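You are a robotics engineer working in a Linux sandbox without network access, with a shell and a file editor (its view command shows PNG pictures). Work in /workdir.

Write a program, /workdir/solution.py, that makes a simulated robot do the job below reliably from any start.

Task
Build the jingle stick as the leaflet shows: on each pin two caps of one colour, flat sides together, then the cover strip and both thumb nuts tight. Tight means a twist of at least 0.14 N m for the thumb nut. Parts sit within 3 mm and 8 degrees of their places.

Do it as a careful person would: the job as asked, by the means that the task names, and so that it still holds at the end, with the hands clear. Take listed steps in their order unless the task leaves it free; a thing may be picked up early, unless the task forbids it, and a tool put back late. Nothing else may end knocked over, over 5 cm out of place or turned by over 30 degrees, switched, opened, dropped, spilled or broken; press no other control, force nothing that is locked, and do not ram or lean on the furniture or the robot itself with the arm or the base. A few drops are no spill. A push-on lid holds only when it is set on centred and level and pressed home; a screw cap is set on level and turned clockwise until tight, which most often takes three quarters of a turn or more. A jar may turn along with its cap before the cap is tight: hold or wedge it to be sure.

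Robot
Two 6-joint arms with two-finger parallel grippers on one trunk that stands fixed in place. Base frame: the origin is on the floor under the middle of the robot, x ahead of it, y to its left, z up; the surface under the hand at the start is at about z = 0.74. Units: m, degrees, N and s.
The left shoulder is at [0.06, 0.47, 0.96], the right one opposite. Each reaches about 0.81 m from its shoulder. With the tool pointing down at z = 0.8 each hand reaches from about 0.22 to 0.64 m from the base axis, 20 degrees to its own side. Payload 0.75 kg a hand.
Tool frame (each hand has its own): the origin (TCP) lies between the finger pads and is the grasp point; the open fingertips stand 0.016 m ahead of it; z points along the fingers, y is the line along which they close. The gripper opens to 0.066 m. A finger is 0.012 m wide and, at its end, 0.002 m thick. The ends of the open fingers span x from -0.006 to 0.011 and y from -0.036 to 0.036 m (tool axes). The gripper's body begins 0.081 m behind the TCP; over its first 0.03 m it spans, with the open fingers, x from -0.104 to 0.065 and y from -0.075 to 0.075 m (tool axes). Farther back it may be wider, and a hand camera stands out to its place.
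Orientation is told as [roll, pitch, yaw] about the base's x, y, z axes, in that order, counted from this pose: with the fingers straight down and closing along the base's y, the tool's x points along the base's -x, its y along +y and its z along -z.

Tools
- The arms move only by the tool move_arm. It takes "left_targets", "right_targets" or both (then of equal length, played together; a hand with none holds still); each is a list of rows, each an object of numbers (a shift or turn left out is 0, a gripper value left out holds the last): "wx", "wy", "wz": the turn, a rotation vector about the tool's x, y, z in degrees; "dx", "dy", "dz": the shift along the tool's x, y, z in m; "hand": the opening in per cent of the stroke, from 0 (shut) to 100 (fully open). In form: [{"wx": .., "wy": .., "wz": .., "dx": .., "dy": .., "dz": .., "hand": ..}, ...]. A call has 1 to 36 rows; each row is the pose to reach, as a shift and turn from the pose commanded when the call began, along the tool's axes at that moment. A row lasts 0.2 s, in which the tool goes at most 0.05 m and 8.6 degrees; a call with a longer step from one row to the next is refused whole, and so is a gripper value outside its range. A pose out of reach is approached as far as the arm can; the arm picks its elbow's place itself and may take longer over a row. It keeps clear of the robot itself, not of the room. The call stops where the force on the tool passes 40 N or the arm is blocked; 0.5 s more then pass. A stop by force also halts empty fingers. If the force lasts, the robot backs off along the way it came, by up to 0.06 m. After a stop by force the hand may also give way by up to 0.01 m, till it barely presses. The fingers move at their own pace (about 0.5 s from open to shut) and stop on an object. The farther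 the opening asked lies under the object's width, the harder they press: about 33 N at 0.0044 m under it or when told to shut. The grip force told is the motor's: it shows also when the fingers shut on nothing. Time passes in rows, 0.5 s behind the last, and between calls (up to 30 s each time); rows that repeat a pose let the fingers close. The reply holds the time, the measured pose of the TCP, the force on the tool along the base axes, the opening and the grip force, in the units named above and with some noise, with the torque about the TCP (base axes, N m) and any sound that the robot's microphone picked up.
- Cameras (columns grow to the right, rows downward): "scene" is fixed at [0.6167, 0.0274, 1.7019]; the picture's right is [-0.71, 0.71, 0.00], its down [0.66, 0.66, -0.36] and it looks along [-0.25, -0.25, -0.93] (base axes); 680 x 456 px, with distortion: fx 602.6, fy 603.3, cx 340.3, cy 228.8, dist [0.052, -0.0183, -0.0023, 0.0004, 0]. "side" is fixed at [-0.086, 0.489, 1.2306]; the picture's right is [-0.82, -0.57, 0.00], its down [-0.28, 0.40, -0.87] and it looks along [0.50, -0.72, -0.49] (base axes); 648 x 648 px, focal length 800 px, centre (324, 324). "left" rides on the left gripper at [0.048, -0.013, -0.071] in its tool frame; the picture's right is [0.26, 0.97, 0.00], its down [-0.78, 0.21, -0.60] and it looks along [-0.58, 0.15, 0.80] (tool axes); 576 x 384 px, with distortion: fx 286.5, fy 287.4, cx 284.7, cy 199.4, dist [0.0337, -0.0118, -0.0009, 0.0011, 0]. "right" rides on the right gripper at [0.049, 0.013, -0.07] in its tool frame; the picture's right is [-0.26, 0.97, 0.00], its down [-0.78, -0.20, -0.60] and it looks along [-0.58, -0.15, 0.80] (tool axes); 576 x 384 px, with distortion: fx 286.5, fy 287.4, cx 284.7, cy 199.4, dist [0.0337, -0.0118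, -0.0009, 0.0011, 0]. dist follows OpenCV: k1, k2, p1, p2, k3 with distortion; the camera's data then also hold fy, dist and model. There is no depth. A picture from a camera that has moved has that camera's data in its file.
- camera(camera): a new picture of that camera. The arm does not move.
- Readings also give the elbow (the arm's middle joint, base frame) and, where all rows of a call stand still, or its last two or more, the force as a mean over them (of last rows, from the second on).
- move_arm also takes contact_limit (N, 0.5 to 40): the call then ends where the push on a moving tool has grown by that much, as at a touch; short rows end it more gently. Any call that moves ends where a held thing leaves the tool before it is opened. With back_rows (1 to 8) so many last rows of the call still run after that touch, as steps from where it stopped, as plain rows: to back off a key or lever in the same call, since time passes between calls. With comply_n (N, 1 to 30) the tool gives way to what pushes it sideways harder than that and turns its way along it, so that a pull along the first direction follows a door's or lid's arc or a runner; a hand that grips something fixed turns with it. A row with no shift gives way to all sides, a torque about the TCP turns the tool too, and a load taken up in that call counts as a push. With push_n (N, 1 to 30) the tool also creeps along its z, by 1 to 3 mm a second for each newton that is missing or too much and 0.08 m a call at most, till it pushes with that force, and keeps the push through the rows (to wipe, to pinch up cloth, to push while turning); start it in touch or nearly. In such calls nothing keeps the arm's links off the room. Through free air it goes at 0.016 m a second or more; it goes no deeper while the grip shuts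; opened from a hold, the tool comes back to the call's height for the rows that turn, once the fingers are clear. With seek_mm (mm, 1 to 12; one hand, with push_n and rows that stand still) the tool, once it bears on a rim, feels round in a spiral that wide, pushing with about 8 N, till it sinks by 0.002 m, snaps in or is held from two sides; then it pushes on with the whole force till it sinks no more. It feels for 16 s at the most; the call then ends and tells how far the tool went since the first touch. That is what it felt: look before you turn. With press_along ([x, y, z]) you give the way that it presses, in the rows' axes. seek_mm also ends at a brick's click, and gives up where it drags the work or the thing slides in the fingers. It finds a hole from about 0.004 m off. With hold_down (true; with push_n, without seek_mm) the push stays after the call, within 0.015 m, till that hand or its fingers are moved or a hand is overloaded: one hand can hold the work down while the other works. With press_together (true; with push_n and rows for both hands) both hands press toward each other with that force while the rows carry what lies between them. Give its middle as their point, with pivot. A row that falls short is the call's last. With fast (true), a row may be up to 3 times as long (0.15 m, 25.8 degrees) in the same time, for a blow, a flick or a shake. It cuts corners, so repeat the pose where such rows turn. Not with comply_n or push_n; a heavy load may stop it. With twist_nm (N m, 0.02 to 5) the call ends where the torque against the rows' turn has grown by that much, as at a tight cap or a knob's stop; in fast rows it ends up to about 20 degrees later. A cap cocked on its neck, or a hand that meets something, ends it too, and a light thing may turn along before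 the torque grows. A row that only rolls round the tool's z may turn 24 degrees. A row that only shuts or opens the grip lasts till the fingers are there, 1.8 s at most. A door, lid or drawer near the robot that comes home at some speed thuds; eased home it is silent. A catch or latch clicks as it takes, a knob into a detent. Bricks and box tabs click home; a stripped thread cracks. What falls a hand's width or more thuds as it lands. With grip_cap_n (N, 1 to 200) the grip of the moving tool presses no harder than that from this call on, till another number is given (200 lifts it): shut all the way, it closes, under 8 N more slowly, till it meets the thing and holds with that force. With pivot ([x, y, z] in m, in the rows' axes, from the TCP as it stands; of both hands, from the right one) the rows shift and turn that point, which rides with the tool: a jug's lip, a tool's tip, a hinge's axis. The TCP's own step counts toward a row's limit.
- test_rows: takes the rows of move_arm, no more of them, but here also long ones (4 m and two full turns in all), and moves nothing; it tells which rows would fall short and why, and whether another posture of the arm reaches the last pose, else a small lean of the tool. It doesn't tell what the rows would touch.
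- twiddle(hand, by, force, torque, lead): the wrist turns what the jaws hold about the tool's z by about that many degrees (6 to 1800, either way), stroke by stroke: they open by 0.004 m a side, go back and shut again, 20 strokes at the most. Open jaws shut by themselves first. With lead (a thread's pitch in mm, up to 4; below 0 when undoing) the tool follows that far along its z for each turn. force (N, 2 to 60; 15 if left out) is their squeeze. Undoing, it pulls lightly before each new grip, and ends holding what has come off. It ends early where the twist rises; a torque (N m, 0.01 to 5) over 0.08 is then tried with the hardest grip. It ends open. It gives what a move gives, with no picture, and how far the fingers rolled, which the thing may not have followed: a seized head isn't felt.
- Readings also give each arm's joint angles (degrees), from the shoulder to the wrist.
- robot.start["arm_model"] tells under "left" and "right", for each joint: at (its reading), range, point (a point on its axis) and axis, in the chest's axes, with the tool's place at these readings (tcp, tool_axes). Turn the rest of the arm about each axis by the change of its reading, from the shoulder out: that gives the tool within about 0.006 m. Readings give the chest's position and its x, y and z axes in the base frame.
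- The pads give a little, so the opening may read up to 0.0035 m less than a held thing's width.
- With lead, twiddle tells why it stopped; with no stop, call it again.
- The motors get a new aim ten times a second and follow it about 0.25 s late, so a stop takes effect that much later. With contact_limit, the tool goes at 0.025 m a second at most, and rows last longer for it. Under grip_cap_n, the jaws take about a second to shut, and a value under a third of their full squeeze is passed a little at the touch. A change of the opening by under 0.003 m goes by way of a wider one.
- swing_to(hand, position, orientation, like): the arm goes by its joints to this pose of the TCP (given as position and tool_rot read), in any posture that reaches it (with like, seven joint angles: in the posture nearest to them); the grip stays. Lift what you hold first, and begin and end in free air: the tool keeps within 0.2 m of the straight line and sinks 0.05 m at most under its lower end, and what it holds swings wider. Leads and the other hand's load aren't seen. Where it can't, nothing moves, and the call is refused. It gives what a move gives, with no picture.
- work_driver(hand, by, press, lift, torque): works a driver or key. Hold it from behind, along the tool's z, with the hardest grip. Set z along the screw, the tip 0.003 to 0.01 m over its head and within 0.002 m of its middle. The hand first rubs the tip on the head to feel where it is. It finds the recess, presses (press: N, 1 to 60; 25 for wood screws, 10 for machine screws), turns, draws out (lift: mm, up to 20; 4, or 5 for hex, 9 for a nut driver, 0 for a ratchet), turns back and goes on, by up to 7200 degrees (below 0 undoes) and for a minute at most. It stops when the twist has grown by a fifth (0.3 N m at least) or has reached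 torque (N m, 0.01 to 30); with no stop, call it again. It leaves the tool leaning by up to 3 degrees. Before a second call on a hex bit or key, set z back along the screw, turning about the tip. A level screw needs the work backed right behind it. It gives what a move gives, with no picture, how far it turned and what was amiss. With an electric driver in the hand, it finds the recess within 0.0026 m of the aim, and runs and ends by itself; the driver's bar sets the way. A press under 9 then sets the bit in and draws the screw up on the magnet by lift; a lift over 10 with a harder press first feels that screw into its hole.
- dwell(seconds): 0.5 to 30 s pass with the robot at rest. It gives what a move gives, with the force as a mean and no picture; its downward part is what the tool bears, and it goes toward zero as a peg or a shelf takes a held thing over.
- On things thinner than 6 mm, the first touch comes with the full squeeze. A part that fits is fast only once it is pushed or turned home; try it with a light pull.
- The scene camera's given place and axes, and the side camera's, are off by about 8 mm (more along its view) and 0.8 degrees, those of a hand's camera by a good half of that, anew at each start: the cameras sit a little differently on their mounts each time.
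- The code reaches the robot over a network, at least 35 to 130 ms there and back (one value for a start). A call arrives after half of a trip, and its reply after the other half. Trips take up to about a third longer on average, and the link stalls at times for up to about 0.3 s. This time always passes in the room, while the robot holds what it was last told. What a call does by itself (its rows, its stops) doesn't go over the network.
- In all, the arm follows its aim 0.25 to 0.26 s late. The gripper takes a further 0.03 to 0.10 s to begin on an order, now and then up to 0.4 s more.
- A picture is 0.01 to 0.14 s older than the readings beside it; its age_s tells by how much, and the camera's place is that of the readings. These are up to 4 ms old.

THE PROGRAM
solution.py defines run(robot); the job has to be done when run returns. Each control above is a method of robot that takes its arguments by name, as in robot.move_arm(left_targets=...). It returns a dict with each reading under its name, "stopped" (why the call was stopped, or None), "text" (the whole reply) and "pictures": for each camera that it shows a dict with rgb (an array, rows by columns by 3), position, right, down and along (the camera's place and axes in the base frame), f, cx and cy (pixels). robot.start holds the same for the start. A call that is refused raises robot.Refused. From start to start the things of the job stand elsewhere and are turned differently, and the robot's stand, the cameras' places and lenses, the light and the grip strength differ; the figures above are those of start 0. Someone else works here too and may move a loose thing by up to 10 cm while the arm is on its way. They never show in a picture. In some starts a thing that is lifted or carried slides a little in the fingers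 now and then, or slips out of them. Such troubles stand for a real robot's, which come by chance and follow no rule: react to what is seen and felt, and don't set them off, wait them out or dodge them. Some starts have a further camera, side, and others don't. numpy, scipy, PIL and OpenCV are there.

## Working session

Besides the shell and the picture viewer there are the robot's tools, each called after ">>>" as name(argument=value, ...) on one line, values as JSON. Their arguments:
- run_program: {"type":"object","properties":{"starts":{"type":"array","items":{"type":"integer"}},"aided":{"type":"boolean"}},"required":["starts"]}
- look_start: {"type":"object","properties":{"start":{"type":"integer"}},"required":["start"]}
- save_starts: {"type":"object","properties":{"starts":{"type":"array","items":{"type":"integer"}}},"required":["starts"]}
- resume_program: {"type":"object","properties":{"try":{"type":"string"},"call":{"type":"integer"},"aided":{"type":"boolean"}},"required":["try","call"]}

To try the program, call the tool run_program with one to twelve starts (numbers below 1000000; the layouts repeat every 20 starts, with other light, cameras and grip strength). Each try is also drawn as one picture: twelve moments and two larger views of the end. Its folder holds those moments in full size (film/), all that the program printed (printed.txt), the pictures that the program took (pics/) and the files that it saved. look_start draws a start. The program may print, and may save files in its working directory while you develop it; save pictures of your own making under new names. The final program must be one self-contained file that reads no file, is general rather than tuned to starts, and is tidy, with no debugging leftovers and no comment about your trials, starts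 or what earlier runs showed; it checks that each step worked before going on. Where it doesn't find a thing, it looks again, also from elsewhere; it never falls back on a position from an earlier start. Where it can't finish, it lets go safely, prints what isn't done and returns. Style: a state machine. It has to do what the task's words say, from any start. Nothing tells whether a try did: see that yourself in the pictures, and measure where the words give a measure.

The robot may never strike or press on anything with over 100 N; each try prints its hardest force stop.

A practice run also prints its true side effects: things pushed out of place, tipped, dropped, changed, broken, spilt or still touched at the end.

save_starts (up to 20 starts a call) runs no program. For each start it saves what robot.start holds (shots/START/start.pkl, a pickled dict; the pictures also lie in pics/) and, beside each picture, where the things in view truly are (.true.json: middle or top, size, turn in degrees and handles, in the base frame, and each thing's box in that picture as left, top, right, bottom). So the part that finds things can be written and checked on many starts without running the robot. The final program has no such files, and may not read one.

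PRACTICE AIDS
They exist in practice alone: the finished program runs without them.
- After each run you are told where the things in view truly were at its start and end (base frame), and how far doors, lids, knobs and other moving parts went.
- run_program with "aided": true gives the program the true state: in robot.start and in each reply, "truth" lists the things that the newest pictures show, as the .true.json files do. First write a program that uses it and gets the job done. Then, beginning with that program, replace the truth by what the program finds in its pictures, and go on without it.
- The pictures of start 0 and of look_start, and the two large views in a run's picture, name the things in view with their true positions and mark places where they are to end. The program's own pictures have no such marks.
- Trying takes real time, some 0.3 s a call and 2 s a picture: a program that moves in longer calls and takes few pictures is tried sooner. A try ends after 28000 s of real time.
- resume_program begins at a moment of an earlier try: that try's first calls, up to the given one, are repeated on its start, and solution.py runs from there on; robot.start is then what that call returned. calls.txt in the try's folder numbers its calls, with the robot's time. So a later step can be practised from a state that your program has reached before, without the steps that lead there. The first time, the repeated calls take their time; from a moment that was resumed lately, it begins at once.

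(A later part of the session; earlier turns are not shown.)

```bash
cd /workdir; wc -l src/*.py; cat src/60_job.py
```

```text
   227 src/10_base.py
   200 src/20_view.py
   270 src/30_arm.py
   180 src/35_fit.py
   199 src/40_calib.py
   401 src/50_world.py
   219 src/55_plan.py
   601 src/60_job.py
  2297 total
# ----------------------------------------------------------------------------------------------------------------------
# The job: a state machine. Each state is a method that returns the next one.
# ----------------------------------------------------------------------------------------------------------------------

class Job:
    WIDE_LOOKS = ((0.32, 0.3, -12), (0.5, 0.3, 5), (0.48, 0.05, 20), (0.32, 0.02, -5))
    CLOSE_LOOKS = ((0, -12, 0.30), (55, -12, 0.24), (100, 0, 0.19), (20, 0, 0.16), (0, 22, 0.19), (-25, -20, 0.19),
                   (-60, -10, 0.22), (-100, 0, 0.19), (0, 10, 0.17))
    # For each kind of part: how exactly it is aimed, how far it may lean, how far its pin leads in, how deep it is tried.
    THREADING = {"cap": (0.7 * MM, 0.025, 2 * MM, 4 * MM), "strip": (0.5 * MM, 0.008, 1 * MM, 6 * MM),
                 "nut": (0.5 * MM, 0.02, 1 * MM, 1.5 * MM)}
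    ASIDE = {"cap": (0.005, 0.03, 0.012), "strip": (-0.09, 0.045, 0.0), "nut": (0.005, 0.03, 0.018)}
    SECOND_TRIES = np.array([0, 0, 1.3, -1.3, 0, 2.4, -2.4]) * MM
    MOST_SETBACKS, MOST_REPEATS = 24, 3
    # A nut is spun on the wrist's axis, and tightened in the middle of the pads.
    WRIST_SWING, ON_AXIS, MID_PAD = np.radians(140), np.array([0.0, 0.0, 0.013]), np.array([0.0022, 0.0, 0.012])
    MOST_TURNS = NUT_TRAVEL / PITCH + 2

    def __init__(self, robot):
        self.robot = robot
        self.arms = [Arm(robot, side) for side in SIDES]
        self.bench = Bench()
        self.planner = Planner(self.bench, self.arms)
        self.setbacks, self.failed = [], None
        self.seat = self.part = self.grip = self.spot = self.arm = self.held = self.errand = None
        self.turns = self.wrist_friction = self.nut_top = None

    def run(self, state):
        while state:
            checkpoint(self, state.__name__)
            note("==", state.__name__, self.part, self.seat and self.seat.name)
            try:
                state = state()
            except Setback as setback:
                print(f"{state.__name__}: {setback}")
                note("SETBACK", setback)
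                self.failed = state
                self.setbacks.append(str(setback))
                hopeless = len(self.setbacks) > self.MOST_SETBACKS or self.setbacks.count(str(setback)) > self.MOST_REPEATS
                state = self.finish if hopeless else self.recover

    # Looking round

    def use(self, arm):
        """Makes way for one arm."""
        for other in self.arms:
            if other is not arm:
                other.park()
        return arm

    @property
    def empty_arms(self):
        return [arm for arm in self.arms if not (self.held and arm is self.arm)]

    def roomy(self, arm, pose):
        """Whether a hand can take up a pose in free air."""
        bench, points = self.bench, pose.at(hand_points(STROKE))
        return (bench.clearance(points, bench.columns(self.held and self.part)) > 0.012
                and (not bench.board or bench.elbow_room(points) > 0.005) and arm.posture(pose) is not None)

    def look_from(self, arm, pose):
        """A picture from a pose, or None if the hand can't be there."""
        if not self.roomy(arm, pose):
            return None
        self.use(arm).travel(pose, overhead, STROKE)
        return arm.look()

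    def flanks(self, arm, pose, ahead, aside, up):
        """A pose to either side of a tool pose: a pair of pictures from there tells how far off things are."""
        forward, inward = heading(tool_yaw(pose)), heading(tool_yaw(pose) - arm.sign * np.pi / 2)
        for side in (1, -1):
            poses = [pose.shifted(a * ahead * forward + b * side * aside * inward + c * up * UP)
                     for b, c in ((1, 1), (0.6, 1), (0.6, 0.75), (0, 0.75)) for a in (1, 0)]
            yield next((flank for flank in poses if self.roomy(arm, flank)), poses[-1])

    def look_from_flanks(self, arm, pose, ahead, up, opening):
        """A pair of pictures from over a tool pose."""
        first, second = self.flanks(arm, pose, ahead, 0.035, up)
        arm.travel(first, overhead, opening)
        view = arm.look()
        arm.line(second, 0.015)
        return [view, arm.look()]

    def look_at(self, point, distance, spin=0.0, arms=None):
        """A picture of a point, by the nearest arm that can take it, or None."""
        for arm in arms or sorted(self.empty_arms, key=lambda arm: length(point - arm.chain.shoulder)):
            for tilt in np.radians([0, 15, -12, 30]):
                view = self.look_from(arm, arm.look_pose(point, arm.bearing(point) + spin, tilt, distance))
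                if view:
                    return view
        return None

    def sweep(self, shift=(0.0, 0.0)):
        """Wide pictures of the table."""
        for arm in self.empty_arms:
            for x, y, tilt in self.WIDE_LOOKS:
                point = np.array([x + shift[0], (y + shift[1]) * arm.sign, MAT_Z])
                view = self.look_from(arm, arm.look_pose(point, 0.0, np.radians(tilt), 0.36))
                if view:
                    yield view

    def survey(self):
        """Calibrates both arms on what they see, and finds the parts."""
        bench, views = self.bench, list(self.sweep())
        bench.board = find_board(views)
        for arm in self.arms[::-1]:
            marks = np.array([mark["place"] for mark in calibrate(self.arms, views)[0]])
            if len(marks) < 5 or not bench.board:
                bench.board = None
                raise Setback("the kit was not seen")
            marks = marks[np.argsort(np.linalg.norm(marks - arm.chain.shoulder, axis=1))]
            targets = [marks[:4].mean(0), marks[4:10].mean(0), marks[:8].mean(0)]
            for k, (spin, tilt, distance) in enumerate(self.CLOSE_LOOKS):
                poses = (arm.look_pose(target, arm.bearing(target) + arm.sign * np.radians(spin), np.radians(tilt), distance)
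                         for target in (targets[k % 2], targets[2], targets[0]))
                views += [view for view in [next(filter(None, (self.look_from(arm, pose) for pose in poses)), None)] if view]
        misses = calibrate(self.arms, views)[1]
        note("calibration", {side: (len(m), round(float(np.median(m)), 2)) for side, m in misses.items()})
        bench.board = find_board(views) or bench.board
        for part in [bench.paddle] + bench.loose:
            if not bench.identify(part, views):
                part.pose = Pose(bench.board.p)
        bench.note_pedestals()
        return self.choose

    def find(self, part):
        """Looks for a lost part: where it was, round about there, and then all over the table; each time from elsewhere."""
        spin = 0.7 * part.sought
        near, distance = np.r_[part.pose.p[:2], MAT_Z], 0.2 if part.round else 0.3
        part.sought += 1

        def views():
            yield self.look_at(near, distance, -spin)
            yield self.look_at(near, distance + 0.07, 1.2 - spin)
            for angle in np.arange(0.0, 6.0, np.pi / 2):
                yield self.look_at(near + 0.11 * heading(angle + spin), distance + 0.03, spin - 0.5)
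            yield from self.sweep((0.0, -0.06 * spin))
            yield from self.sweep((0.05, 0.17 - 0.06 * spin))

        if not any(self.bench.identify(part, [view]) for view in views() if view):
            raise Setback(f"the {part} was not found")

    def search(self):
        self.find(self.part)
        return self.choose

    # Deciding

    def choose(self):
        """Decides on the next step."""
        bench, planner = self.bench, self.planner
        self.seat = self.spot = None
        for self.part in [bench.paddle] + bench.loose:
            if self.part.lost and (self.part is bench.paddle or not self.part.sought):
                return self.search
        seat = next((seat for seat in bench.seats if not seat.part), None)
        for self.part in bench.strays():
            if seat and self.part.suits(seat) and bench.sits(seat, self.part.pose):
                bench.fill(seat, self.part, self.part.pose)
                return self.choose
            removal = planner.removal(self.part)
            if removal:
                (self.grip, self.spot), self.errand = removal, self.set_down
                return self.pick
        move = not planner.workable() and planner.paddle_move()
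        if move:
            self.part, (self.grip, self.spot), self.errand = bench.paddle, move, self.set_down
            return self.pick
        if seat:
            self.seat = seat
            return self.fetch
        self.seat = next((seat for seat in bench.seats if seat.kind == "nut" and not seat.screwed), None)
        return self.hold_paddle if self.seat else self.finish

    def fetch(self):
        """Decides which part fills the next seat, and how it gets there."""
        bench, planner, seat = self.bench, self.planner, self.seat
        target = bench.seat_pose(seat)
        parts = [part for part in bench.loose if part.suits(seat) and not part.seat]
        ready = [part for part in parts if not part.lost and (part.kind != "cap" or part.flat_up == seat.flat_up)]
        for part in ready:
            if bench.sits(seat, part.pose):
                bench.fill(seat, part, part.pose)
                return self.choose
        routes = [(grip, part) for part in ready if (grip := planner.route(part, part.pose, target))]
        direct = min(routes, key=lambda route: route[0].cost, default=None)
        cost = direct[0].cost if direct else np.inf
        for self.part in ready if cost > planner.AWKWARD else []:
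            detour = planner.detour(self.part, target, cost - 1.2)
            if detour:
                (self.grip, self.spot), self.errand = detour, self.set_down
                return self.pick
        if direct:
            (self.grip, self.part), self.errand = direct, self.place
            return self.pick
        for self.part in parts:
            if self.part.lost:
                return self.search
        grips = [(grip, part) for part in parts if part not in ready
                 for arm in self.arms for grip in planner.grips(arm, part, part.pose)]
        if grips:
            self.grip, self.part = min(grips, key=lambda option: option[0].cost)
            self.errand = self.turn_over if self.part.pose.lean < 0.6 else self.set_down
            return self.pick
        print(f"there is no way to bring {seat.name} to its place")
        return self.finish

    # Taking a part

    def pick(self):
        bench, part, grip = self.bench, self.part, self.grip
        arm = self.arm = self.use(grip.arm)
        planned = part.pose
        note("grip", arm.side, np.degrees(grip.yaw), np.degrees(grip.tilt), grip.cost, self.spot and self.spot.p)

        def grasp():
            return self.planner.grasp(part, part.pose, grip.yaw, grip.tilt)

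        def still_there(views):
            part.views = part.views[-2:] + views
            bench.measure(part, part.views)
            return length(part.pose.p - planned.p) < 0.012 and angle_between(part.pose.R[:, 2], planned.R[:, 2]) % 3.0 < 0.3

        ahead, up = (0.008, 0.055) if part.round else (-0.05, 0.08)
        if not still_there(self.look_from_flanks(arm, grasp(), ahead, up, part.opening)):
            return self.choose
        arm.line(grasp().shifted(0.04 * UP), 0.012)
        arm.line(grasp().shifted((0.035 if part is bench.paddle else 0.024) * UP))
        if not still_there([arm.look()]):
            return self.choose
        arm.line(grasp().shifted(0.012 * UP))
        arm.settle(grasp().shifted(0.012 * UP), 2 * MM, 3 * MM, 0.02)
        arm.line(grasp(), 0.004)
        arm.settle(grasp(), 1.2 * MM, 0.8 * MM, 0.02, 5)
        note("grasp miss", grasp().local(arm.tool.p) / MM, arm.force)
        arm.grip(0.0)
        note("width", arm.width, arm.squeeze)
        part.lost, part.views = True, []
        self.take_hold(arm, part.pose)
        arm.lift(0.028)
        self.look_in_hand()
        return self.errand

    def take_hold(self, arm, pose):
        """Notes that an arm's shut fingers hold the part, which had this pose, if they do."""
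        if abs(arm.width - self.part.width) > 0.003:
            raise Setback(f"the fingers did not close on the {self.part}")
        self.arm, self.held = arm, arm.tool.inverse() @ pose
        self.held.p[1] = 0.0

    def look_in_hand(self):
        """Checks that the part is still held and measures how. Gives the picture, with the part left out."""
        arm, part = self.arm, self.part
        view = arm.look()
        snug = (0.0012, 0.0006, 0.00025, 0.02, 0.03, 0.01)
        loose = (0.004, 0.002, 0.004, 0.05, 0.2, 0.05) if part.round else (0.004, 0.001, 0.003, 0.03, 0.05, 0.02)
        fit, slid = (Fit(self.bench.outlines(part), self.held, [view], spread, 0.004, [view.tool]) for spread in (snug, loose))
        note("costs", fit.cost, slid.cost)
        fit = slid if slid.cost < fit.cost - 25 else fit
        note("in hand", fit.pose.p / MM, "slid", (fit.pose.p - self.held.p) / MM, np.degrees(turn_of(fit.pose.R @ self.held.R.T)), fit.met[0], fit.shown[0], arm.width, arm.squeeze)
        if abs(arm.width - part.width) > 0.003 or fit.support() < 0.45:
            raise Setback(f"the {part} is not in the hand as it was")
        self.held = fit.pose
        view.hide(part.hull(view.tool @ self.held, 0.002))
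        return view

    def floor(self, points, spare=None):
        """For a hand with these points, a function that gives the least height at which it passes over everything."""
        bench, columns = self.bench, self.bench.columns(spare)

        def least_height(tool):
            beyond = bench.inside_board(tool.p[None])[0] < 0
            return tool.p[2] + (0.05 if beyond else 0.016) - bench.headroom(tool.at(points), columns, 0.02)

        return least_height

    def carry(self, pose):
        """Carries the held part low, but over everything on the way."""
        points = np.concatenate([self.part.hull(self.held), hand_points(self.part.width)])
        self.arm.travel(pose, self.floor(points, self.part))

    def over(self, target, height, held=None, keep=True):
        """The tool pose that holds the part at a height over target: with keep, the one nearest to the present pose."""
        held = held or palm_up(self.held)
        if keep:
            spin = turn_of(target.R.T @ self.arm.tool.R @ held.R)[2]
            tool = target @ spun(spin if self.part.round else np.pi * np.round(spin / np.pi)) @ held.inverse()
        else:
            stance = self.planner.stance(self.arm, self.part, held, target)
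            if not stance:
                raise Setback(f"the {self.part} can't be brought to its place as it is held")
            tool = stance[1]
        return tool.shifted(height * UP)
< truncated lines 304-311 >
    def turn_over(self):
        """Passes a round part to the other hand, which grips it from the far side and so holds it the other way up."""
        giver, part = self.arm, self.part
        taker = next(arm for arm in self.arms if arm is not giver)
        taker.park()
        self.carry(self.planner.offer(giver, palm_up(self.held)))
        pose, views = giver.tool @ self.held, []

        def approach(gap):
            tool = self.planner.reception(taker, part, pose)
            return tool.shifted(-gap * tool.R[:, 2])

        taker.travel(approach(0.07), self.floor(hand_points(STROKE)), part.opening)
        for gap in (0.03, 0.015):
            views.append(taker.look())
            fit = Fit(part.outlines, pose, views, (0.005, 0.005, 0.005, 0.06, 0.06, 0.06), 0.008)
            note("offered", (fit.pose.p - pose.p) / MM, np.degrees(turn_of(fit.pose.R @ pose.R.T)), fit.met, fit.shown, fit.error[:3] / MM)
            if fit.support() < 0.45:
                raise Setback(f"the {part} does not show in the other hand")
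            pose = fit.pose
            taker.line(approach(gap), 0.006)
        taker.settle(approach(0.015), 1.5 * MM, 1.5 * MM, 0.02)
        taker.line(approach(0.0), 0.004)
        taker.settle(approach(0.0), 1.0 * MM, 1.2 * MM, 0.02, 4)
        taker.grip(0.0)
        note("taken", approach(0).local(taker.tool.p) / MM, taker.width, taker.squeeze, taker.force)
        self.take_hold(taker, pose)
        self.withdraw()
        self.look_in_hand()
        reaches = self.planner.stance(taker, part, palm_up(self.held), self.bench.seat_pose(self.seat), 0.03)
        return self.place if reaches else self.set_down

    # Putting a part in place

    def sight_paddle(self):
        """Measures the paddle and the held part in the same pictures, and ends with the part over its seat."""
        bench, arm, seat = self.bench, self.arm, self.seat
        above = self.over(bench.seat_pose(seat), seat.entry + 0.016, keep=False)
        views = []
        for pose in self.flanks(arm, above, *self.ASIDE[seat.kind]):
            self.carry(pose)
            views.append(self.look_in_hand())
        bench.measure(bench.paddle, views)
        self.carry(self.over(bench.seat_pose(seat), seat.entry + 0.012))
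        self.look_in_hand()

    def place(self):
        """Threads a part onto its pin or studs. Where it lands on top of them instead, it is lifted and aimed anew, a
        little nearer to the camera or farther from it, which is what a picture tells least well."""
        bench, arm, part, seat = self.bench, self.arm, self.part, self.seat
        within, lean, lead, depth = self.THREADING[part.kind]
        holes = [[x, 0, 0] for x in STUD_X] if part is bench.strip else [[0, 0, 0]]
        self.use(arm)
        for attempt, shift in enumerate(self.SECOND_TRIES):
            self.sight_paddle()
            target = bench.seat_pose(seat).shifted(shift * heading(tool_yaw(arm.tool)))
            arm.line(self.over(target, seat.entry + 0.007), 0.004)
            sunk = arm.thread(self.over(target, seat.entry - lead), within, lean, depth)
            note("thread", sunk, (target.inverse() @ arm.tool @ self.held).p / MM - [0, 0, seat.entry / MM], arm.force)
            self.look_in_hand()
            height = target.local((arm.tool @ self.held).at(holes))[:, 2].max()
            threaded = {"cap": height < seat.entry - 0.004, "strip": sunk, "nut": height < seat.entry - 0.0005 or attempt > 1}
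            if threaded[part.kind]:
                down = self.over(bench.seat_pose(seat), 0.0005)
                gap = bench.headroom(down.at(hand_points(part.width)[:12]), bench.surroundings(part, target)[0], 0.003)
                down = down.shifted(UP * shortfall(gap, 0.002, 1.0))
                arm.glide(down.p)
                note("down miss", (arm.tool.p - down.p) / MM, arm.force)
                if arm.tool.p[2] < down.p[2] + 0.0055:
                    self.let_go()
                    return self.check_seat
            arm.lift(seat.entry + 0.012 - target.local((arm.tool @ self.held).p)[2])
        raise Setback(f"{seat.name} does not go on")

    def check_seat(self):
        """Looks whether the part that was let go sits where it should."""
        bench, arm, part, seat = self.bench, self.arm, self.part, self.seat
        bench.put(part, Pose(bench.seat_pose(seat).p, part.pose.R))
        views = [arm.look()]
        across = wrapped(tool_yaw(arm.tool) - arm.bearing(part.pose.p))
        second = self.look_at(part.pose.p, 0.16 if part.round else 0.24, across - np.copysign(1.2, across), [arm])
        views += [second] if second else []
        bench.measure(bench.paddle, views)
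        bench.put(part, Pose(bench.seat_pose(seat).p, part.pose.R))
        bench.measure(part, views)
        note("seated", bench.seat_pose(seat).local(part.pose.p) / MM, np.degrees(part.pose.lean))
        if not bench.sits(seat, part.pose):
            raise Setback(f"{seat.name} does not sit right")
        bench.fill(seat, part, part.pose)
        return self.choose

    def set_down(self):
        """Lays the held part on a free place of the mat."""
        bench, arm, part = self.bench, self.arm, self.part
        self.use(arm)
        held = self.planner.tippable(palm_up(self.held))
        spots = ([self.spot] if self.spot else []) + self.planner.staging(part, [arm], arm.tool.p)[:40]
        spot = next((spot for spot in spots if self.planner.stance(arm, part, held, spot)), None)
        if not spot:
            raise Setback(f"there is no place to put the {part} down")
        self.carry(self.over(spot, 0.025, held, keep=False))
        with suppress(Setback):
            self.look_in_hand()
        down = self.over(spot, 0.0, self.planner.tippable(palm_up(self.held)))
        points = down.at(np.concatenate([part.hull(self.held), hand_points(part.width)]))
        down = down.shifted(UP * (MAT_Z + 0.0005 - points[:, 2].min()))
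        arm.line(down.shifted(0.008 * UP), 0.006)
        arm.line(down, 0.003)
        arm.settle(down, 3 * MM, 0.8 * MM, 0.03, 2)
        self.let_go()
        bench.put(part, levelled(Pose(spot.p, part.pose.R)))
        part.lost = True
        return self.search

    # Screwing the nuts down

    def hold_paddle(self):
        """One hand takes hold of the paddle's far end, leaning away from the hand that will turn the nut."""
        bench, paddle, x = self.bench, self.bench.paddle, self.seat.place[0]
        arms = self.planner.turners(paddle.pose)[0]
        self.arm, holder = arms if x < 0 else arms[::-1]
        self.part, yaw = self.seat.part, paddle.pose.yaw + np.pi * (x < 0)

        def grasp():
            return self.planner.grasp(paddle, paddle.pose, yaw, np.radians(25), -np.sign(x) * 0.104)

        self.use(holder).travel(grasp().shifted(0.075 * UP), overhead, paddle.opening)
        bench.measure(paddle, [holder.look()])
        holder.settle(grasp().shifted(0.045 * UP), 1.5 * MM, 3 * MM, 0.02)
        holder.line(grasp(), 0.005)
        holder.settle(grasp(), 1.0 * MM, 1.0 * MM, 0.015)
        holder.grip(0.0)
        note("holder", holder.width, holder.squeeze)
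        if abs(holder.width - paddle.width) > 0.003:
            raise Setback("the fingers did not close on the paddle")
        nut = self.part.pose.p
        views = self.look_from_flanks(self.arm, Pose(nut, tool_attitude(self.arm.bearing(nut))), 0.0, 0.06, self.part.opening)
        bench.measure(paddle, views)
        bench.measure(self.part, views)
        self.turns, self.nut_top = 0.0, self.part.pose.p[2]
        self.arm.glide(self.part.pose.p + 0.04 * UP, 0.012)
        self.wrist_friction = np.mean([self.arm.feel() for _ in range(6)])
        note("wrist friction", self.wrist_friction)
        return self.run_down

    def regrip_nut(self, wrist, spot):
        """Turns the open hand back to a wrist angle and grips the nut with its middle at a spot, in tool axes."""
        arm, seat = self.arm, self.seat
        arm.grip(self.part.width + 0.014)
        arm.roll(wrist - arm.wrist, 0.4)
        home = min(self.nut_top, self.bench.paddle.pose.p[2] + NUT_HOME)
        guess = Pose(np.r_[self.part.pose.p[:2], max(self.nut_top - self.turns * PITCH, home)])
        for _ in range(2):
            fit = Fit(nut_outlines, guess, [arm.look()], (0.004, 0.004, 0.0003, 0.01, 0.01, 0), 0.005)
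            note("nut", fit.pose.p, fit.met[0], fit.shown[0])
            if fit.support() < 0.6 or length(fit.pose.p - guess.p) > 0.006:
                raise Setback(f"{seat.name} has moved from under the hand")
            self.part.pose, R = Pose(fit.pose.p), tool_attitude(tool_yaw(arm.tool))
            tool = Pose(fit.pose.p - R @ spot, R)
            if arm.tool.p[2] < tool.p[2] + 0.015:
                break
            arm.line(tool.shifted(0.012 * UP))
        arm.settle(tool, 0.8 * MM, 0.9 * MM, 0.015)
        arm.grip(0.0)
        if not self.grips_nut():
            raise Setback(f"the fingers did not close on {seat.name}")

    def grips_nut(self):
        return abs(self.arm.width - self.part.width) < 0.0015

    def run_down(self):
        """One stroke of the wrist, until the nut meets the strip."""
        arm = self.arm
        self.regrip_nut(-self.WRIST_SWING, self.ON_AXIS)
        before = arm.wrist
        stopped = arm.roll(2 * self.WRIST_SWING, 0.25, twist_nm=float(np.clip(0.004 * arm.squeeze, 0.07, 0.12)))
        self.turns += (arm.wrist - before) / (2 * np.pi)
        note("stroke", self.turns, np.degrees(self.arm.q[5]), self.arm.twist, self.arm.force, self.arm.width)
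        if not self.grips_nut():
            raise Setback(f"the fingers slipped off {self.seat.name}")
        return self.tighten if stopped or self.turns > self.MOST_TURNS else self.run_down

    def tighten(self):
        """Turns on in small steps until the twist is well beyond what is asked. Fingers that slip before that grip anew,
        until the twist that is asked has been felt several times."""
        seat, twists = self.seat, [0.0, 0.0]
        self.regrip_nut(min(self.arm.wrist, 0.0), self.MID_PAD)
        reached = 0.0
        while len(twists) < 15 and reached < 1.5 * TIGHT and self.grips_nut():
            twists.append(self.arm.feel() - self.wrist_friction)
            reached = max(reached, np.mean(twists[-3:]))
        note("twists", np.array(twists), reached, self.arm.width, self.arm.squeeze)
        if reached > 0.65 * TIGHT:
            seat.twists.append(reached)
        if reached > 1.4 * TIGHT or sum(twist > TIGHT for twist in seat.twists) > 2 or len(seat.twists) > 5:
            return self.check_nut
        if not self.grips_nut():
            raise Setback(f"the fingers slipped off {seat.name}")
        if reached > 0.65 * TIGHT:
            return self.tighten
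        if self.turns < self.MOST_TURNS:
            return self.run_down
        if max(seat.twists, default=0.0) > 0.85 * TIGHT:
            raise Setback(f"{seat.name} does not get tight")
        return self.take_off

    def take_off(self):
        """Lifts off a nut that spins without catching the thread, to try it the other way up."""
        print(f"{self.seat.name} does not catch the thread")
        self.take_hold(self.arm, self.part.pose)
        self.bench.empty(self.seat)
        self.arm.lift(0.028)
        self.look_in_hand()
        self.withdraw()
        return self.turn_over

    def check_nut(self):
        """Lets go of everything, and looks whether the nut is down on the strip."""
        bench, seat, part = self.bench, self.seat, self.part
        self.withdraw()
        views = [self.look_at(part.pose.p, 0.16, spin, [self.arm]) for spin in (-0.7, 0.7)]
        views = [view for view in views if view] or [self.arm.look()]
        bench.measure(bench.paddle, views)
        bench.measure(part, views)
        pose = part.pose
        bench.fill(seat, part, pose)
        note("nut home", bench.paddle.pose.local(pose.p) / MM, np.degrees(pose.lean))
        if bench.paddle.pose.local(pose.p)[2] > NUT_HOME + 0.0022:
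            raise Setback(f"{seat.name} is stuck above the strip")
        seat.screwed = True
        return self.choose

    # Setbacks and the end

    def withdraw(self):
        """Opens each hand that carries nothing and is down among the parts or faces the other, and takes it away."""
        for arm in sorted(self.empty_arms, key=lambda arm: arm is not self.arm):
            height, facing = overhead(None) - 0.02 - arm.tool.p[2], arm.tool.R[2, 2] > -0.5
            if facing or height > 0.005:
                arm.grip(min(arm.width + 0.012, STROKE))
                if facing:
                    arm.glide(arm.tool.at([0.0, 0.0, -0.06]), 0.006)
                    arm.park()
                else:
                    arm.lift(height)

    def abandon(self):
        """Lowers the held part onto whatever is below it, and lets go."""
        bench, arm, part = self.bench, self.arm, self.part
        points = arm.tool.at(np.concatenate([part.hull(self.held), hand_points(part.width)]))
        with suppress(Setback):
            arm.glide(arm.tool.p - UP * max(bench.headroom(points, bench.columns(part), 0.003) - 0.002, 0.0), 0.006)
        self.let_go()
        part.lost = True

    def recover(self):
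        """Gets the hands clear, doubts a paddle that may have been pushed, and sees to a part that was being carried."""
        arm, part, paddle = self.arm, self.part, self.bench.paddle
        again = self.failed == self.place and paddle.lost and self.setbacks.count(self.setbacks[-1]) % 2
        paddle.lost |= self.failed in (self.place, self.check_seat, self.run_down, self.tighten)
        self.spot = None
        self.withdraw()
        if self.held:
            arm.grip(0.0)
            if arm.width < part.width - 0.012:
                self.let_go()
                part.lost = True
            elif self.failed == self.set_down:
                self.abandon()
            else:
                arm.lift(0.025)
                if paddle.lost and part is not paddle:
                    self.find(paddle)
                return self.place if again and self.planner.workable() else self.set_down
            self.withdraw()
        return self.choose if self.bench.board else self.survey

    def finish(self):
        """Puts down what is held, takes the hands away, and tells what is not done."""
        try:
            self.withdraw()
            if self.held:
                with suppress(Setback):
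                    self.set_down()
            if self.held:
                self.abandon()
            self.withdraw()
            for arm in self.arms:
                arm.park()
        except Setback as setback:
            print(f"the hands may not be clear: {setback}")
        left = [flaw for seat in self.bench.seats if (flaw := seat.flaw())]
        print("Not done: " + "; ".join(left) if left else "The jingle stick is built.")
        return None


def run(robot):
    job = Job(robot)
    job.run(job.survey)
```

```bash
cd /workdir; cat src/50_world.py
```

```text
# ----------------------------------------------------------------------------------------------------------------------
# What lies where
# ----------------------------------------------------------------------------------------------------------------------

FLIP = Pose(np.zeros(3), turn([np.pi, 0.0, 0.0]))


def spun(angle):
    return Pose(np.zeros(3), yawed(angle))


def palm_up(held):
    """The pose of a part in a hand, told with its z axis on the side of the palm."""
    return held if held.R[2, 2] <= 0 else held @ FLIP


def levelled(pose):
    axis = pose.R[:, 2] * np.sign(pose.R[2, 2])
    return Pose(pose.p, turn(unit(np.cross(axis, UP)) * pose.lean) @ pose.R)


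class Part:
    """A loose part. While it is lost or in a hand, its pose is where it last lay. views are close pictures of it there,
    and sought tells how often it has been looked for in vain."""

    WIDTHS = {"cap": 0.0305, "nut": 0.0196, "strip": 0.021, "paddle": 0.0405}

    def __init__(self, kind, colour=None):
        self.kind, self.colour = kind, colour
        self.round = kind in ("cap", "nut")
        self.width = self.WIDTHS[kind]
        self.opening = self.width + 0.018
        self.pose, self.lost, self.seat, self.offset = None, True, None, None
        self.views, self.sought = [], 0

    def __str__(self):
        return f"{self.colour} cap" if self.colour else self.kind

    def suits(self, seat):
        return (self.kind, self.colour) == (seat.kind, seat.colour)

    @property
    def flat_up(self):
        return self.pose.R[2, 2] > 0

    def hull(self, pose, margin=0.0):
        """Points on the rims of the part, top and bottom."""
        if self.round:
            radii, height = ((CAP_FLAT, CAP_RIM), CAP_HEIGHT) if self.kind == "cap" else ((NUT_RADIUS,) * 2, NUT_HEIGHT)
            rims = [circle(radius + margin, s * UP * (height / 2 + margin), 16)[0] for radius, s in zip(radii, (1, -1))]
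            return pose.at(np.concatenate(rims))
        if self.kind == "strip":
            (end, half), start, top = STRIP_HALF, -STRIP_HALF[0], STRIP_HEIGHT
        else:
            start, end, half, top = HEAD_END, HANDLE_END, HEAD_HALF, PADDLE_TOP
        return pose.at([[x, s * (half + margin), z] for x in np.linspace(start - margin, end + margin, 16)
                        for s in (1, -1) for z in (-margin, top + margin)])

    def outlines(self, pose, view):
        if self.kind == "cap":
            return cap_outlines(pose, view, self.colour)
        return {"nut": nut_outlines, "strip": strip_outlines, "paddle": paddle_outlines}[self.kind](pose, view)

    def columns(self, pose):
        """Upright cylinders (x, y, radius, top) that hold the part."""
        if self.round:
            radius = CAP_RIM if self.kind == "cap" else NUT_RADIUS + 0.001
            return np.array([[*pose.p[:2], radius, self.hull(pose)[:, 2].max()]])
        if self.kind == "strip":
            posts = [(x, STRIP_HALF[1], STRIP_HEIGHT) for x in np.linspace(-0.114, 0.114, 30)]
        else:
            posts = [(x, HEAD_HALF, PADDLE_TOP) for x in np.linspace(-0.108, 0.11, 20)]
            posts += [(x, 0.0145, PADDLE_TOP) for x in np.linspace(0.12, 0.226, 12)]
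            posts += [(x, 0.0012, PIN_TOP) for x in PIN_X.values()]
            posts += [(x, radius, top) for x in STUD_X for radius, top in ((0.008, POST_TOP), (0.002, STUD_TOP))]
        posts = np.array(posts)
        tops = pose.at(posts * [1, 0, 1])
        return np.column_stack([tops[:, :2], posts[:, 1], tops[:, 2]])


class Seat:
    """A place on the paddle, and the part that sits there. entry is how far above it a part meets its pin or stud."""

    def __init__(self, name, kind, x, z, entry, colour=None, flat_up=True):
        self.name, self.kind, self.colour, self.flat_up = name, kind, colour, flat_up
        self.place, self.entry = np.array([x, 0.0, z]), entry
        self.part, self.screwed, self.twists = None, False, []

    def flaw(self):
        """What is not done here, or None."""
        if not self.part:
            return f"{self.name} is not in place"
        if self.kind == "nut" and not (self.screwed and max(self.twists) > TIGHT):
            return f"{self.name} is not tight"
        return None


def leaflet_steps():
    def cap(colour, lower):
        z, sheet = PADDLE_TOP + CAP_HEIGHT * (0.5 if lower else 1.5), PADDLE_TOP + CAP_HEIGHT - lower * MM
        return Seat(f"the {'lower' if lower else 'upper'} {colour} cap", "cap", PIN_X[colour], z, PIN_TOP - sheet, colour, lower)

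    caps = [cap("blue", True), cap("blue", False)] + [cap(c, lower) for lower in (True, False) for c in COLOURS[1:]]
    z = NUT_HOME + NUT_TRAVEL
    nuts = [Seat(f"the thumb nut at the {end}", "nut", x, z, STUD_TOP + NUT_HEIGHT / 2 - z)
            for end, x in zip(("head", "handle"), STUD_X)]
    return caps + [Seat("the cover strip", "strip", 0.0, POST_TOP, STUD_TOP - POST_TOP)] + nuts


def find_board(views):
    """The pose of the mat's middle, x pointing away from the robot, or None."""
    pitch = 0.004
    xs, ys = np.meshgrid(np.arange(0.1, 0.72, pitch), np.arange(-0.8, 0.8, pitch), indexing="ij")
    ground = np.stack([xs, ys, np.full_like(xs, MAT_Z)], -1)
    grey, count = np.zeros(xs.shape), np.zeros(xs.shape)
    for view in views:
        uv = view.pixels(ground)
        shown = sample(view.free, uv) * (view.pose.local(ground)[..., 2] > 0.05) * (xs > PLATFORM_X)
        grey += shown * sample((2 * view.score("mat") * ramp(view.bright, 35, 55) - 1).astype(np.float32), uv)
        count += shown
    votes = (grey / np.maximum(count, 1)).astype(np.float32)
    size = tuple(int(round(2 * half / pitch)) for half in BOARD_HALF[::-1])
    best = None
    for degrees in np.arange(-15, 15.1, 0.75):
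        warp = cv2.getRotationMatrix2D((xs.shape[1] / 2, xs.shape[0] / 2), degrees, 1.0)
        inner = cv2.boxFilter(cv2.warpAffine(votes, warp, xs.shape[::-1]), -1, size, borderType=cv2.BORDER_CONSTANT)
        _, value, _, at = cv2.minMaxLoc(inner)
        if best is None or value > best[0]:
            best = value, degrees, cv2.invertAffineTransform(warp) @ [at[0] - 0.5, at[1] - 0.5, 1]
    value, degrees, (column, row) = best
    return Pose([0.1 + row * pitch, -0.8 + column * pitch, MAT_Z], yawed(-np.radians(degrees))) if value > 0.2 else None


def glimpses(view, part):
    """Places where a patch in the picture may be a round part like this one."""
    low, high = (0.017, 0.052) if part.kind == "cap" else (0.0075, 0.036)
    for outline, _ in view.blobs(part.colour or "brass"):
        middle, long, broad = footprint(view, outline, MAT_Z + 0.007)
        if low < broad and 1.5 * low < long < high and length(middle - view.pose.p) < 0.6:
            if view.around(outline, view.free, 1.0).mean() > 0.7 and on_work_surface(view, outline):
                yield middle


def paddle_guesses(view):
    """Poses that would put the paddle's handle or two of its dots where the picture shows such patches."""
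    for outline, _ in view.blobs("red"):
        points = view.on_level(cv2.convexHull(outline)[:, 0], MAT_Z + 0.008)
        centre, sides, degrees = cv2.minAreaRect((points[:, :2] / MM).astype(np.float32))
        if 95 < max(sides) < 140 and 20 < min(sides) < 50:
            for yaw in np.radians(degrees + 90 * (sides[1] > sides[0]) + np.array([0, 180])):
                yield Pose(np.r_[np.array(centre) * MM, MAT_Z] - heading(yaw) * (NECK + HANDLE_END) / 2, yawed(yaw))
    dots = [(PIN_X[kind[:-4]], view.on_level(uv, z)) for kind, uv, z, _ in find_marks(view) if kind.endswith(" dot")]
    for (x, a), (next_x, b) in zip(dots, dots[1:]):
        if next_x > x and abs(length(b - a) - (next_x - x)) < 0.005:
            yaw = np.arctan2(*(b - a)[1::-1])
            yield Pose(a - heading(yaw) * x - UP * PADDLE_TOP, yawed(yaw))


def strip_guesses(view):
    """Poses that would put two neighbouring holes of the strip where the picture shows dark spots."""
    spots = [view.on_level(uv, MAT_Z + PEDESTAL + STRIP_HEIGHT) for uv, _ in strip_holes(view)]
    pairs = [(a, b) for i, a in enumerate(spots) for b in spots[:i] if 0.037 < length(b - a) < 0.05]
    for a, b in sorted(pairs, key=lambda pair: length(pair[0] - view.pose.p))[:3]:
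        yaw = np.arctan2(*(b - a)[1::-1])
        for x in (-0.087, -0.044, 0.0, 0.044, 0.087):
            yield Pose((a + b) / 2 - heading(yaw) * x - UP * STRIP_HEIGHT, yawed(yaw))


def showing(views, points, count):
    """The views that show most of the points, the nearest first."""
    scores = [view.sees(points).mean() ** 3 / length(view.pose.p - points.mean(0)) for view in views]
    return [views[i] for i in np.argsort(scores)[::-1][:count] if views[i].sees(points).mean() > 0.45]


def hand_points(width):
    """Points on the fingers and on the gripper's body, in tool axes."""
    points = []
    for d in (0, 4, 8, 13, 19, 27, 37, 50):
        for x in np.linspace(-2 - 0.36 * d, 8.5 + 0.21 * d, 3):
            points += [[x, s * (width / MM / 2 + y), 16 - d] for y in (0, 2.3 + 0.42 * d) for s in (1, -1)]
    points += [[x, y, z] for x in (-104, -20, 65) for y in (-75, 0, 75) for z in (-81, -150)]
    points += [[x, y, -60] for x in (35, 72) for y in (-35, 35)]
    return np.array(points) * MM


class Bench:
    """What is known of the things on the table, and the room that they leave."""

    def __init__(self):
        self.paddle, self.strip = Part("paddle"), Part("strip")
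        self.loose = [Part("cap", colour) for colour in COLOURS for _ in range(2)]
        self.loose += [self.strip, Part("nut"), Part("nut")]
        self.seats = leaflet_steps()
        self.board, self.fixtures = None, []

    # Seats

    def seat_pose(self, seat):
        return self.paddle.pose @ Pose(seat.place)

    def sits(self, seat, pose):
        """Whether a part with this pose is in the seat."""
        miss = self.seat_pose(seat).local(pose.p)
        if seat.kind == "strip":
            ends = self.seat_pose(seat).local(pose.at([[x, 0, 0] for x in STUD_X]))
            return np.abs(np.abs(ends) - [STUD_X[1], 0, 0]).max() < 0.0035
        if seat.kind == "nut":
            return length(miss[:2]) < 0.003 and -0.008 < miss[2] < 0.003 and pose.lean < 0.3
        return (pose.R[2, 2] > 0) == seat.flat_up and length(miss[:2]) < 0.0032 and abs(miss[2]) < 0.003 and pose.lean < 0.2

    def fill(self, seat, part, pose):
        seat.part, part.seat, part.lost = part, seat, False
        part.offset = levelled(self.paddle.pose.inverse() @ pose)
        play = (part.offset.p - seat.place)[:2] * 0.6
        part.offset.p[:2] = seat.place[:2] + play * min(1.0, MM / (length(play) + 1e-9))
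        part.offset.p[2] = part.offset.p[2] if part.kind == "nut" else seat.place[2]
        part.pose = self.paddle.pose @ part.offset

    @staticmethod
    def empty(seat):
        seat.part.seat, seat.part.lost = None, True
        seat.part, seat.screwed, seat.twists = None, False, []

    def on_paddle(self, point):
        x, y, z = self.paddle.pose.local(point)
        return HEAD_END - 0.005 < x < NECK and abs(y) < HEAD_HALF + 0.008 and z > PADDLE_TOP

    def strays(self):
        """The parts that lie on the paddle without sitting in a seat."""
        return [part for part in self.loose if part.round and not (part.lost or part.seat) and self.on_paddle(part.pose.p)]

    def put(self, part, pose):
        """Notes where a part is; what sits on the paddle goes along with it."""
        part.pose, part.lost, part.sought = pose, False, 0
        if part is self.paddle:
            for seat in self.seats:
                if seat.part:
                    seat.part.pose = pose @ seat.part.offset

    # Finding and measuring

    def outlines(self, part):
        """The outlines of a part that can be told from what is round it, as a function of its pose and a view."""
        if part is self.paddle:
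            return self.assembly_outlines
        twins = [twin.hull(twin.pose, 0.0003) for twin in self.lookalikes(part)]
        return lambda pose, view: [outline.behind(twins, pose, view) for outline in part.outlines(pose, view)]

    def assembly_outlines(self, pose, view):
        """What shows of the paddle, and the silhouettes of the parts that sit on it."""
        places = {part: pose @ part.offset if part.seat else part.pose for part in self.loose if not part.lost}
        hulls = {part: part.hull(place, 0.0008 if part.seat else 0.0025) for part, place in places.items()}
        found = [outline.behind(hulls.values(), pose, view) for outline in self.paddle.outlines(pose, view)]
        for rider in (seat.part for seat in self.seats if seat.part and not (seat.colour and self.strip.seat)):
            others = [hull for part, hull in hulls.items()
                      if part in self.lookalikes(rider) or hull[:, 2].max() > hulls[rider][:, 2].max() + MM]
            edges = rider.outlines(places[rider], view)
            for edge in edges[:1] + edges[3:]:
                found.append(edge.behind(others, places[rider], view).riding(rider.offset, 1.2 * MM))
        bare = [seat for seat in self.seats if seat.kind == "nut" and self.strip.seat and not seat.part]
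        nuts = [hull for part, hull in hulls.items() if part.kind == "nut"]
        return found + [stud_outline(pose, view, seat.place[0]).behind(nuts, pose, view) for seat in bare]

    def lookalikes(self, part):
        """The other round parts of about this one's colour whose places are known."""
        return [other for other in self.loose if part.round and other.round and other is not part and not other.lost
                and (other.colour or "yellow") == (part.colour or "yellow")]

    def believable(self, part, fit):
        """Whether a fit meets the edges in the pictures, and leaves other parts their room."""
        apart = [fit.pose.p - other.pose.p for other in self.lookalikes(part)]
        clash = any(length(gap[:2]) < 0.016 and abs(gap[2]) < 0.0035 for gap in apart)
        return fit.support() > (0.55 if part.round else 0.45) and not clash and (part.round or fit.weakest() > 0.2)

    def fit_round(self, part, place, views):
        """The best fit of a round part near a place, trying each way that it may lie."""
        def best_of(axes, spread):
            return min((Fit(self.outlines(part), Pose(place, frame_along(axis)), views, spread, 0.005) for axis in axes),
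                       key=lambda fit: fit.cost)

        lean = 0.05 if part.kind == "cap" else 0.015
        best = best_of([UP, -UP] if part.kind == "cap" else [UP], (0.006, 0.006, 0.006, lean, lean, 0))
        if best.support() < 0.93 or best.pose.lean > 2 * lean:
            tilts = (0.6, 1.57) if part.kind == "nut" else (0.4, 2.74)
            axes = [turn(tilt * heading(a)) @ UP for tilt in tilts for a in np.arange(0, 6.2, np.pi / 3)]
            other = best_of(axes, (0.006, 0.006, 0.006, 0.3, 0.3, 0.3))
            best = other if other.cost < 0.8 * best.cost and other.pose.lean > 0.33 * (part.kind == "nut") else best
        return best

    def fit_long(self, part, guess, views, search):
        """The fit of the strip or the paddle; it is taken to lie level unless that fits badly."""
        height = 0.0005 if part is self.paddle and len({view.arm for view in views}) == len(views) else 0.003
        level = levelled(Pose(np.r_[guess.p[:2], MAT_Z] if part is self.paddle else guess.p, guess.R))
        best = Fit(self.outlines(part), level, views, (search, search, height, 0.002, 0.002, 0.1), search)
        if best.support() < 0.75:
            other = Fit(self.outlines(part), guess, views, (search, search, 0.006, 0.1, 0.05, 0.1), search)
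            best = other if other.cost < 0.7 * best.cost else best
        return best

    def note_fit(self, part, fit):
        askew = fit.pose.lean > (0.1 if part.round else 0.02)
        self.put(part, fit.pose if askew else levelled(fit.pose))

    def identify(self, part, views):
        """Finds a part in the views, apart from the others of its kind, and tells whether it did."""
        fits = []
        if part.round:
            taken = [other.pose.p for other in self.lookalikes(part)]
            if part.kind == "nut" and not self.paddle.lost:
                taken.append(self.paddle.pose.at([PIN_X["yellow"], 0.0, PADDLE_TOP]))
            places = [self.seat_pose(seat).p for seat in self.seats if part.pose and not seat.part and part.suits(seat)
                      and length(self.seat_pose(seat).p - part.pose.p) < 0.03]
            for view in views:
                for place in glimpses(view, part):
                    if all(length((place - other)[:2]) > 0.016 for other in taken):
                        taken.append(place)
                        places.append(place)
                    rise = (view.pose.p - place) / (view.pose.p - place)[2]
                    raised = (place + height * rise for height in (PADDLE_TOP, POST_TOP + STRIP_HEIGHT))
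                    places += [point for point in raised if part.pose and self.on_paddle(point)]
            for place in places:
                chosen = showing(views, part.hull(Pose(place), 0.003), 3)
                fits += [self.fit_round(part, place, chosen)] if chosen else []
        else:
            for view in views:
                guesses = strip_guesses(view) if part is self.strip else paddle_guesses(view)
                for guess in [*guesses, *[part.pose] * bool(part.pose)]:
                    chosen = showing(views, guess.at([[x, 0, 0] for x in np.linspace(-0.12, 0.12, 13)]), 2)
                    if chosen and not any(length(fit.pose.p - guess.p) < 0.01 for fit in fits):
                        fits.append(self.fit_long(part, guess, chosen, 0.012))
        best = max((fit for fit in fits if self.believable(part, fit)), default=None,
                   key=lambda fit: np.sum(fit.met) - fit.strain / 2)
        if best:
            self.note_fit(part, best)
            note("found", part, part.pose.p, part.pose.R[:, 2], np.degrees(part.pose.yaw), best.support())
        return not part.lost

    def measure(self, part, views):
        """Brings a part's pose up to date from views of where it is thought to be."""
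        if part.round:
            fit = self.fit_round(part, part.pose.p, views)
        else:
            fit = self.fit_long(part, part.pose, views, 0.006)
        note("measure", part, fit.pose.p, "moved", (fit.pose.p - part.pose.p) / MM, np.degrees(fit.pose.yaw - part.pose.yaw) * (not part.round), "lean", np.degrees(fit.pose.lean), fit.met[-1], fit.shown[-1], fit.error[:2] / MM)
        if not self.believable(part, fit):
            part.lost, part.views = True, []
            if part.seat:
                self.empty(part.seat)
            raise Setback(f"the {part} is not where it was")
        self.note_fit(part, fit)

    def note_pedestals(self):
        """The caps and the strip are served on pedestals, which stay when they are gone."""
        for part in self.loose:
            if not part.lost and part.kind == "cap":
                self.fixtures.append([*part.pose.p[:2], 0.014, MAT_Z + PEDESTAL])
        if not self.strip.lost:
            self.fixtures += [[*self.strip.pose.at([x, y, 0])[:2], 0.008, MAT_Z + PEDESTAL]
                              for x in (-0.087, 0.087) for y in (-0.016, 0.0, 0.016)]

    # Room

    def columns(self, spare=None):
        """Upright cylinders that hold everything but the part spare and what sits on it."""
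        known = [self.paddle] * bool(self.paddle.pose) + [part for part in self.loose if not part.lost]
        parts = [part for part in known if part is not spare and not (part.seat and spare is self.paddle)]
        return np.concatenate([np.reshape(self.fixtures, (-1, 4))] + [part.columns(part.pose) for part in parts])

    def surroundings(self, part, pose):
        """The columns round a part that lies at pose: those no higher than its underside, and the others."""
        columns = self.columns(part)
        low = columns[:, 3] < part.hull(pose)[:, 2].min() + 0.0025
        return columns[low], columns[~low]

    def inside_board(self, points):
        """How far within the board's edges the points are."""
        return (BOARD_HALF - np.abs(self.board.local(points)[:, :2])).min(1)

    def ground(self, points):
        return np.where(self.inside_board(points) > -0.004, MAT_Z, TABLE_Z)

    def headroom(self, points, columns, margin):
        """How high the points stay over the ground, and over the columns that come within margin of them."""
        beside = np.linalg.norm(points[:, None, :2] - columns[:, :2], axis=2) < columns[:, 2] + margin
        tops = np.where(beside, columns[:, 3], 0.0).max(1, initial=0.0)
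        return float((points[:, 2] - np.maximum(tops, self.ground(points))).min())

    @staticmethod
    def clearance(points, columns):
        """How far the points stay from the columns and from the robot's platform."""
        apart = np.linalg.norm(points[:, None, :2] - columns[:, :2], axis=2) - columns[:, 2]
        platform = np.maximum(points[:, 0] - PLATFORM_X, points[:, 2] - PLATFORM_TOP).min() - 0.012
        return float(np.maximum(apart, points[:, 2:] - columns[:, 3]).min(initial=platform))

    def elbow_room(self, points):
        """How far the points stay from the room behind and beside the board in which the leaflet and other things stand."""
        x, y, z = self.board.local(points).T
        return min(np.maximum.reduce([0.17 + 0.5 * z - x, np.abs(y) - 0.32, z - 0.28]).min(),
                   np.maximum.reduce([0.05 - x, 0.38 - np.abs(y), z - 0.045]).min())
```

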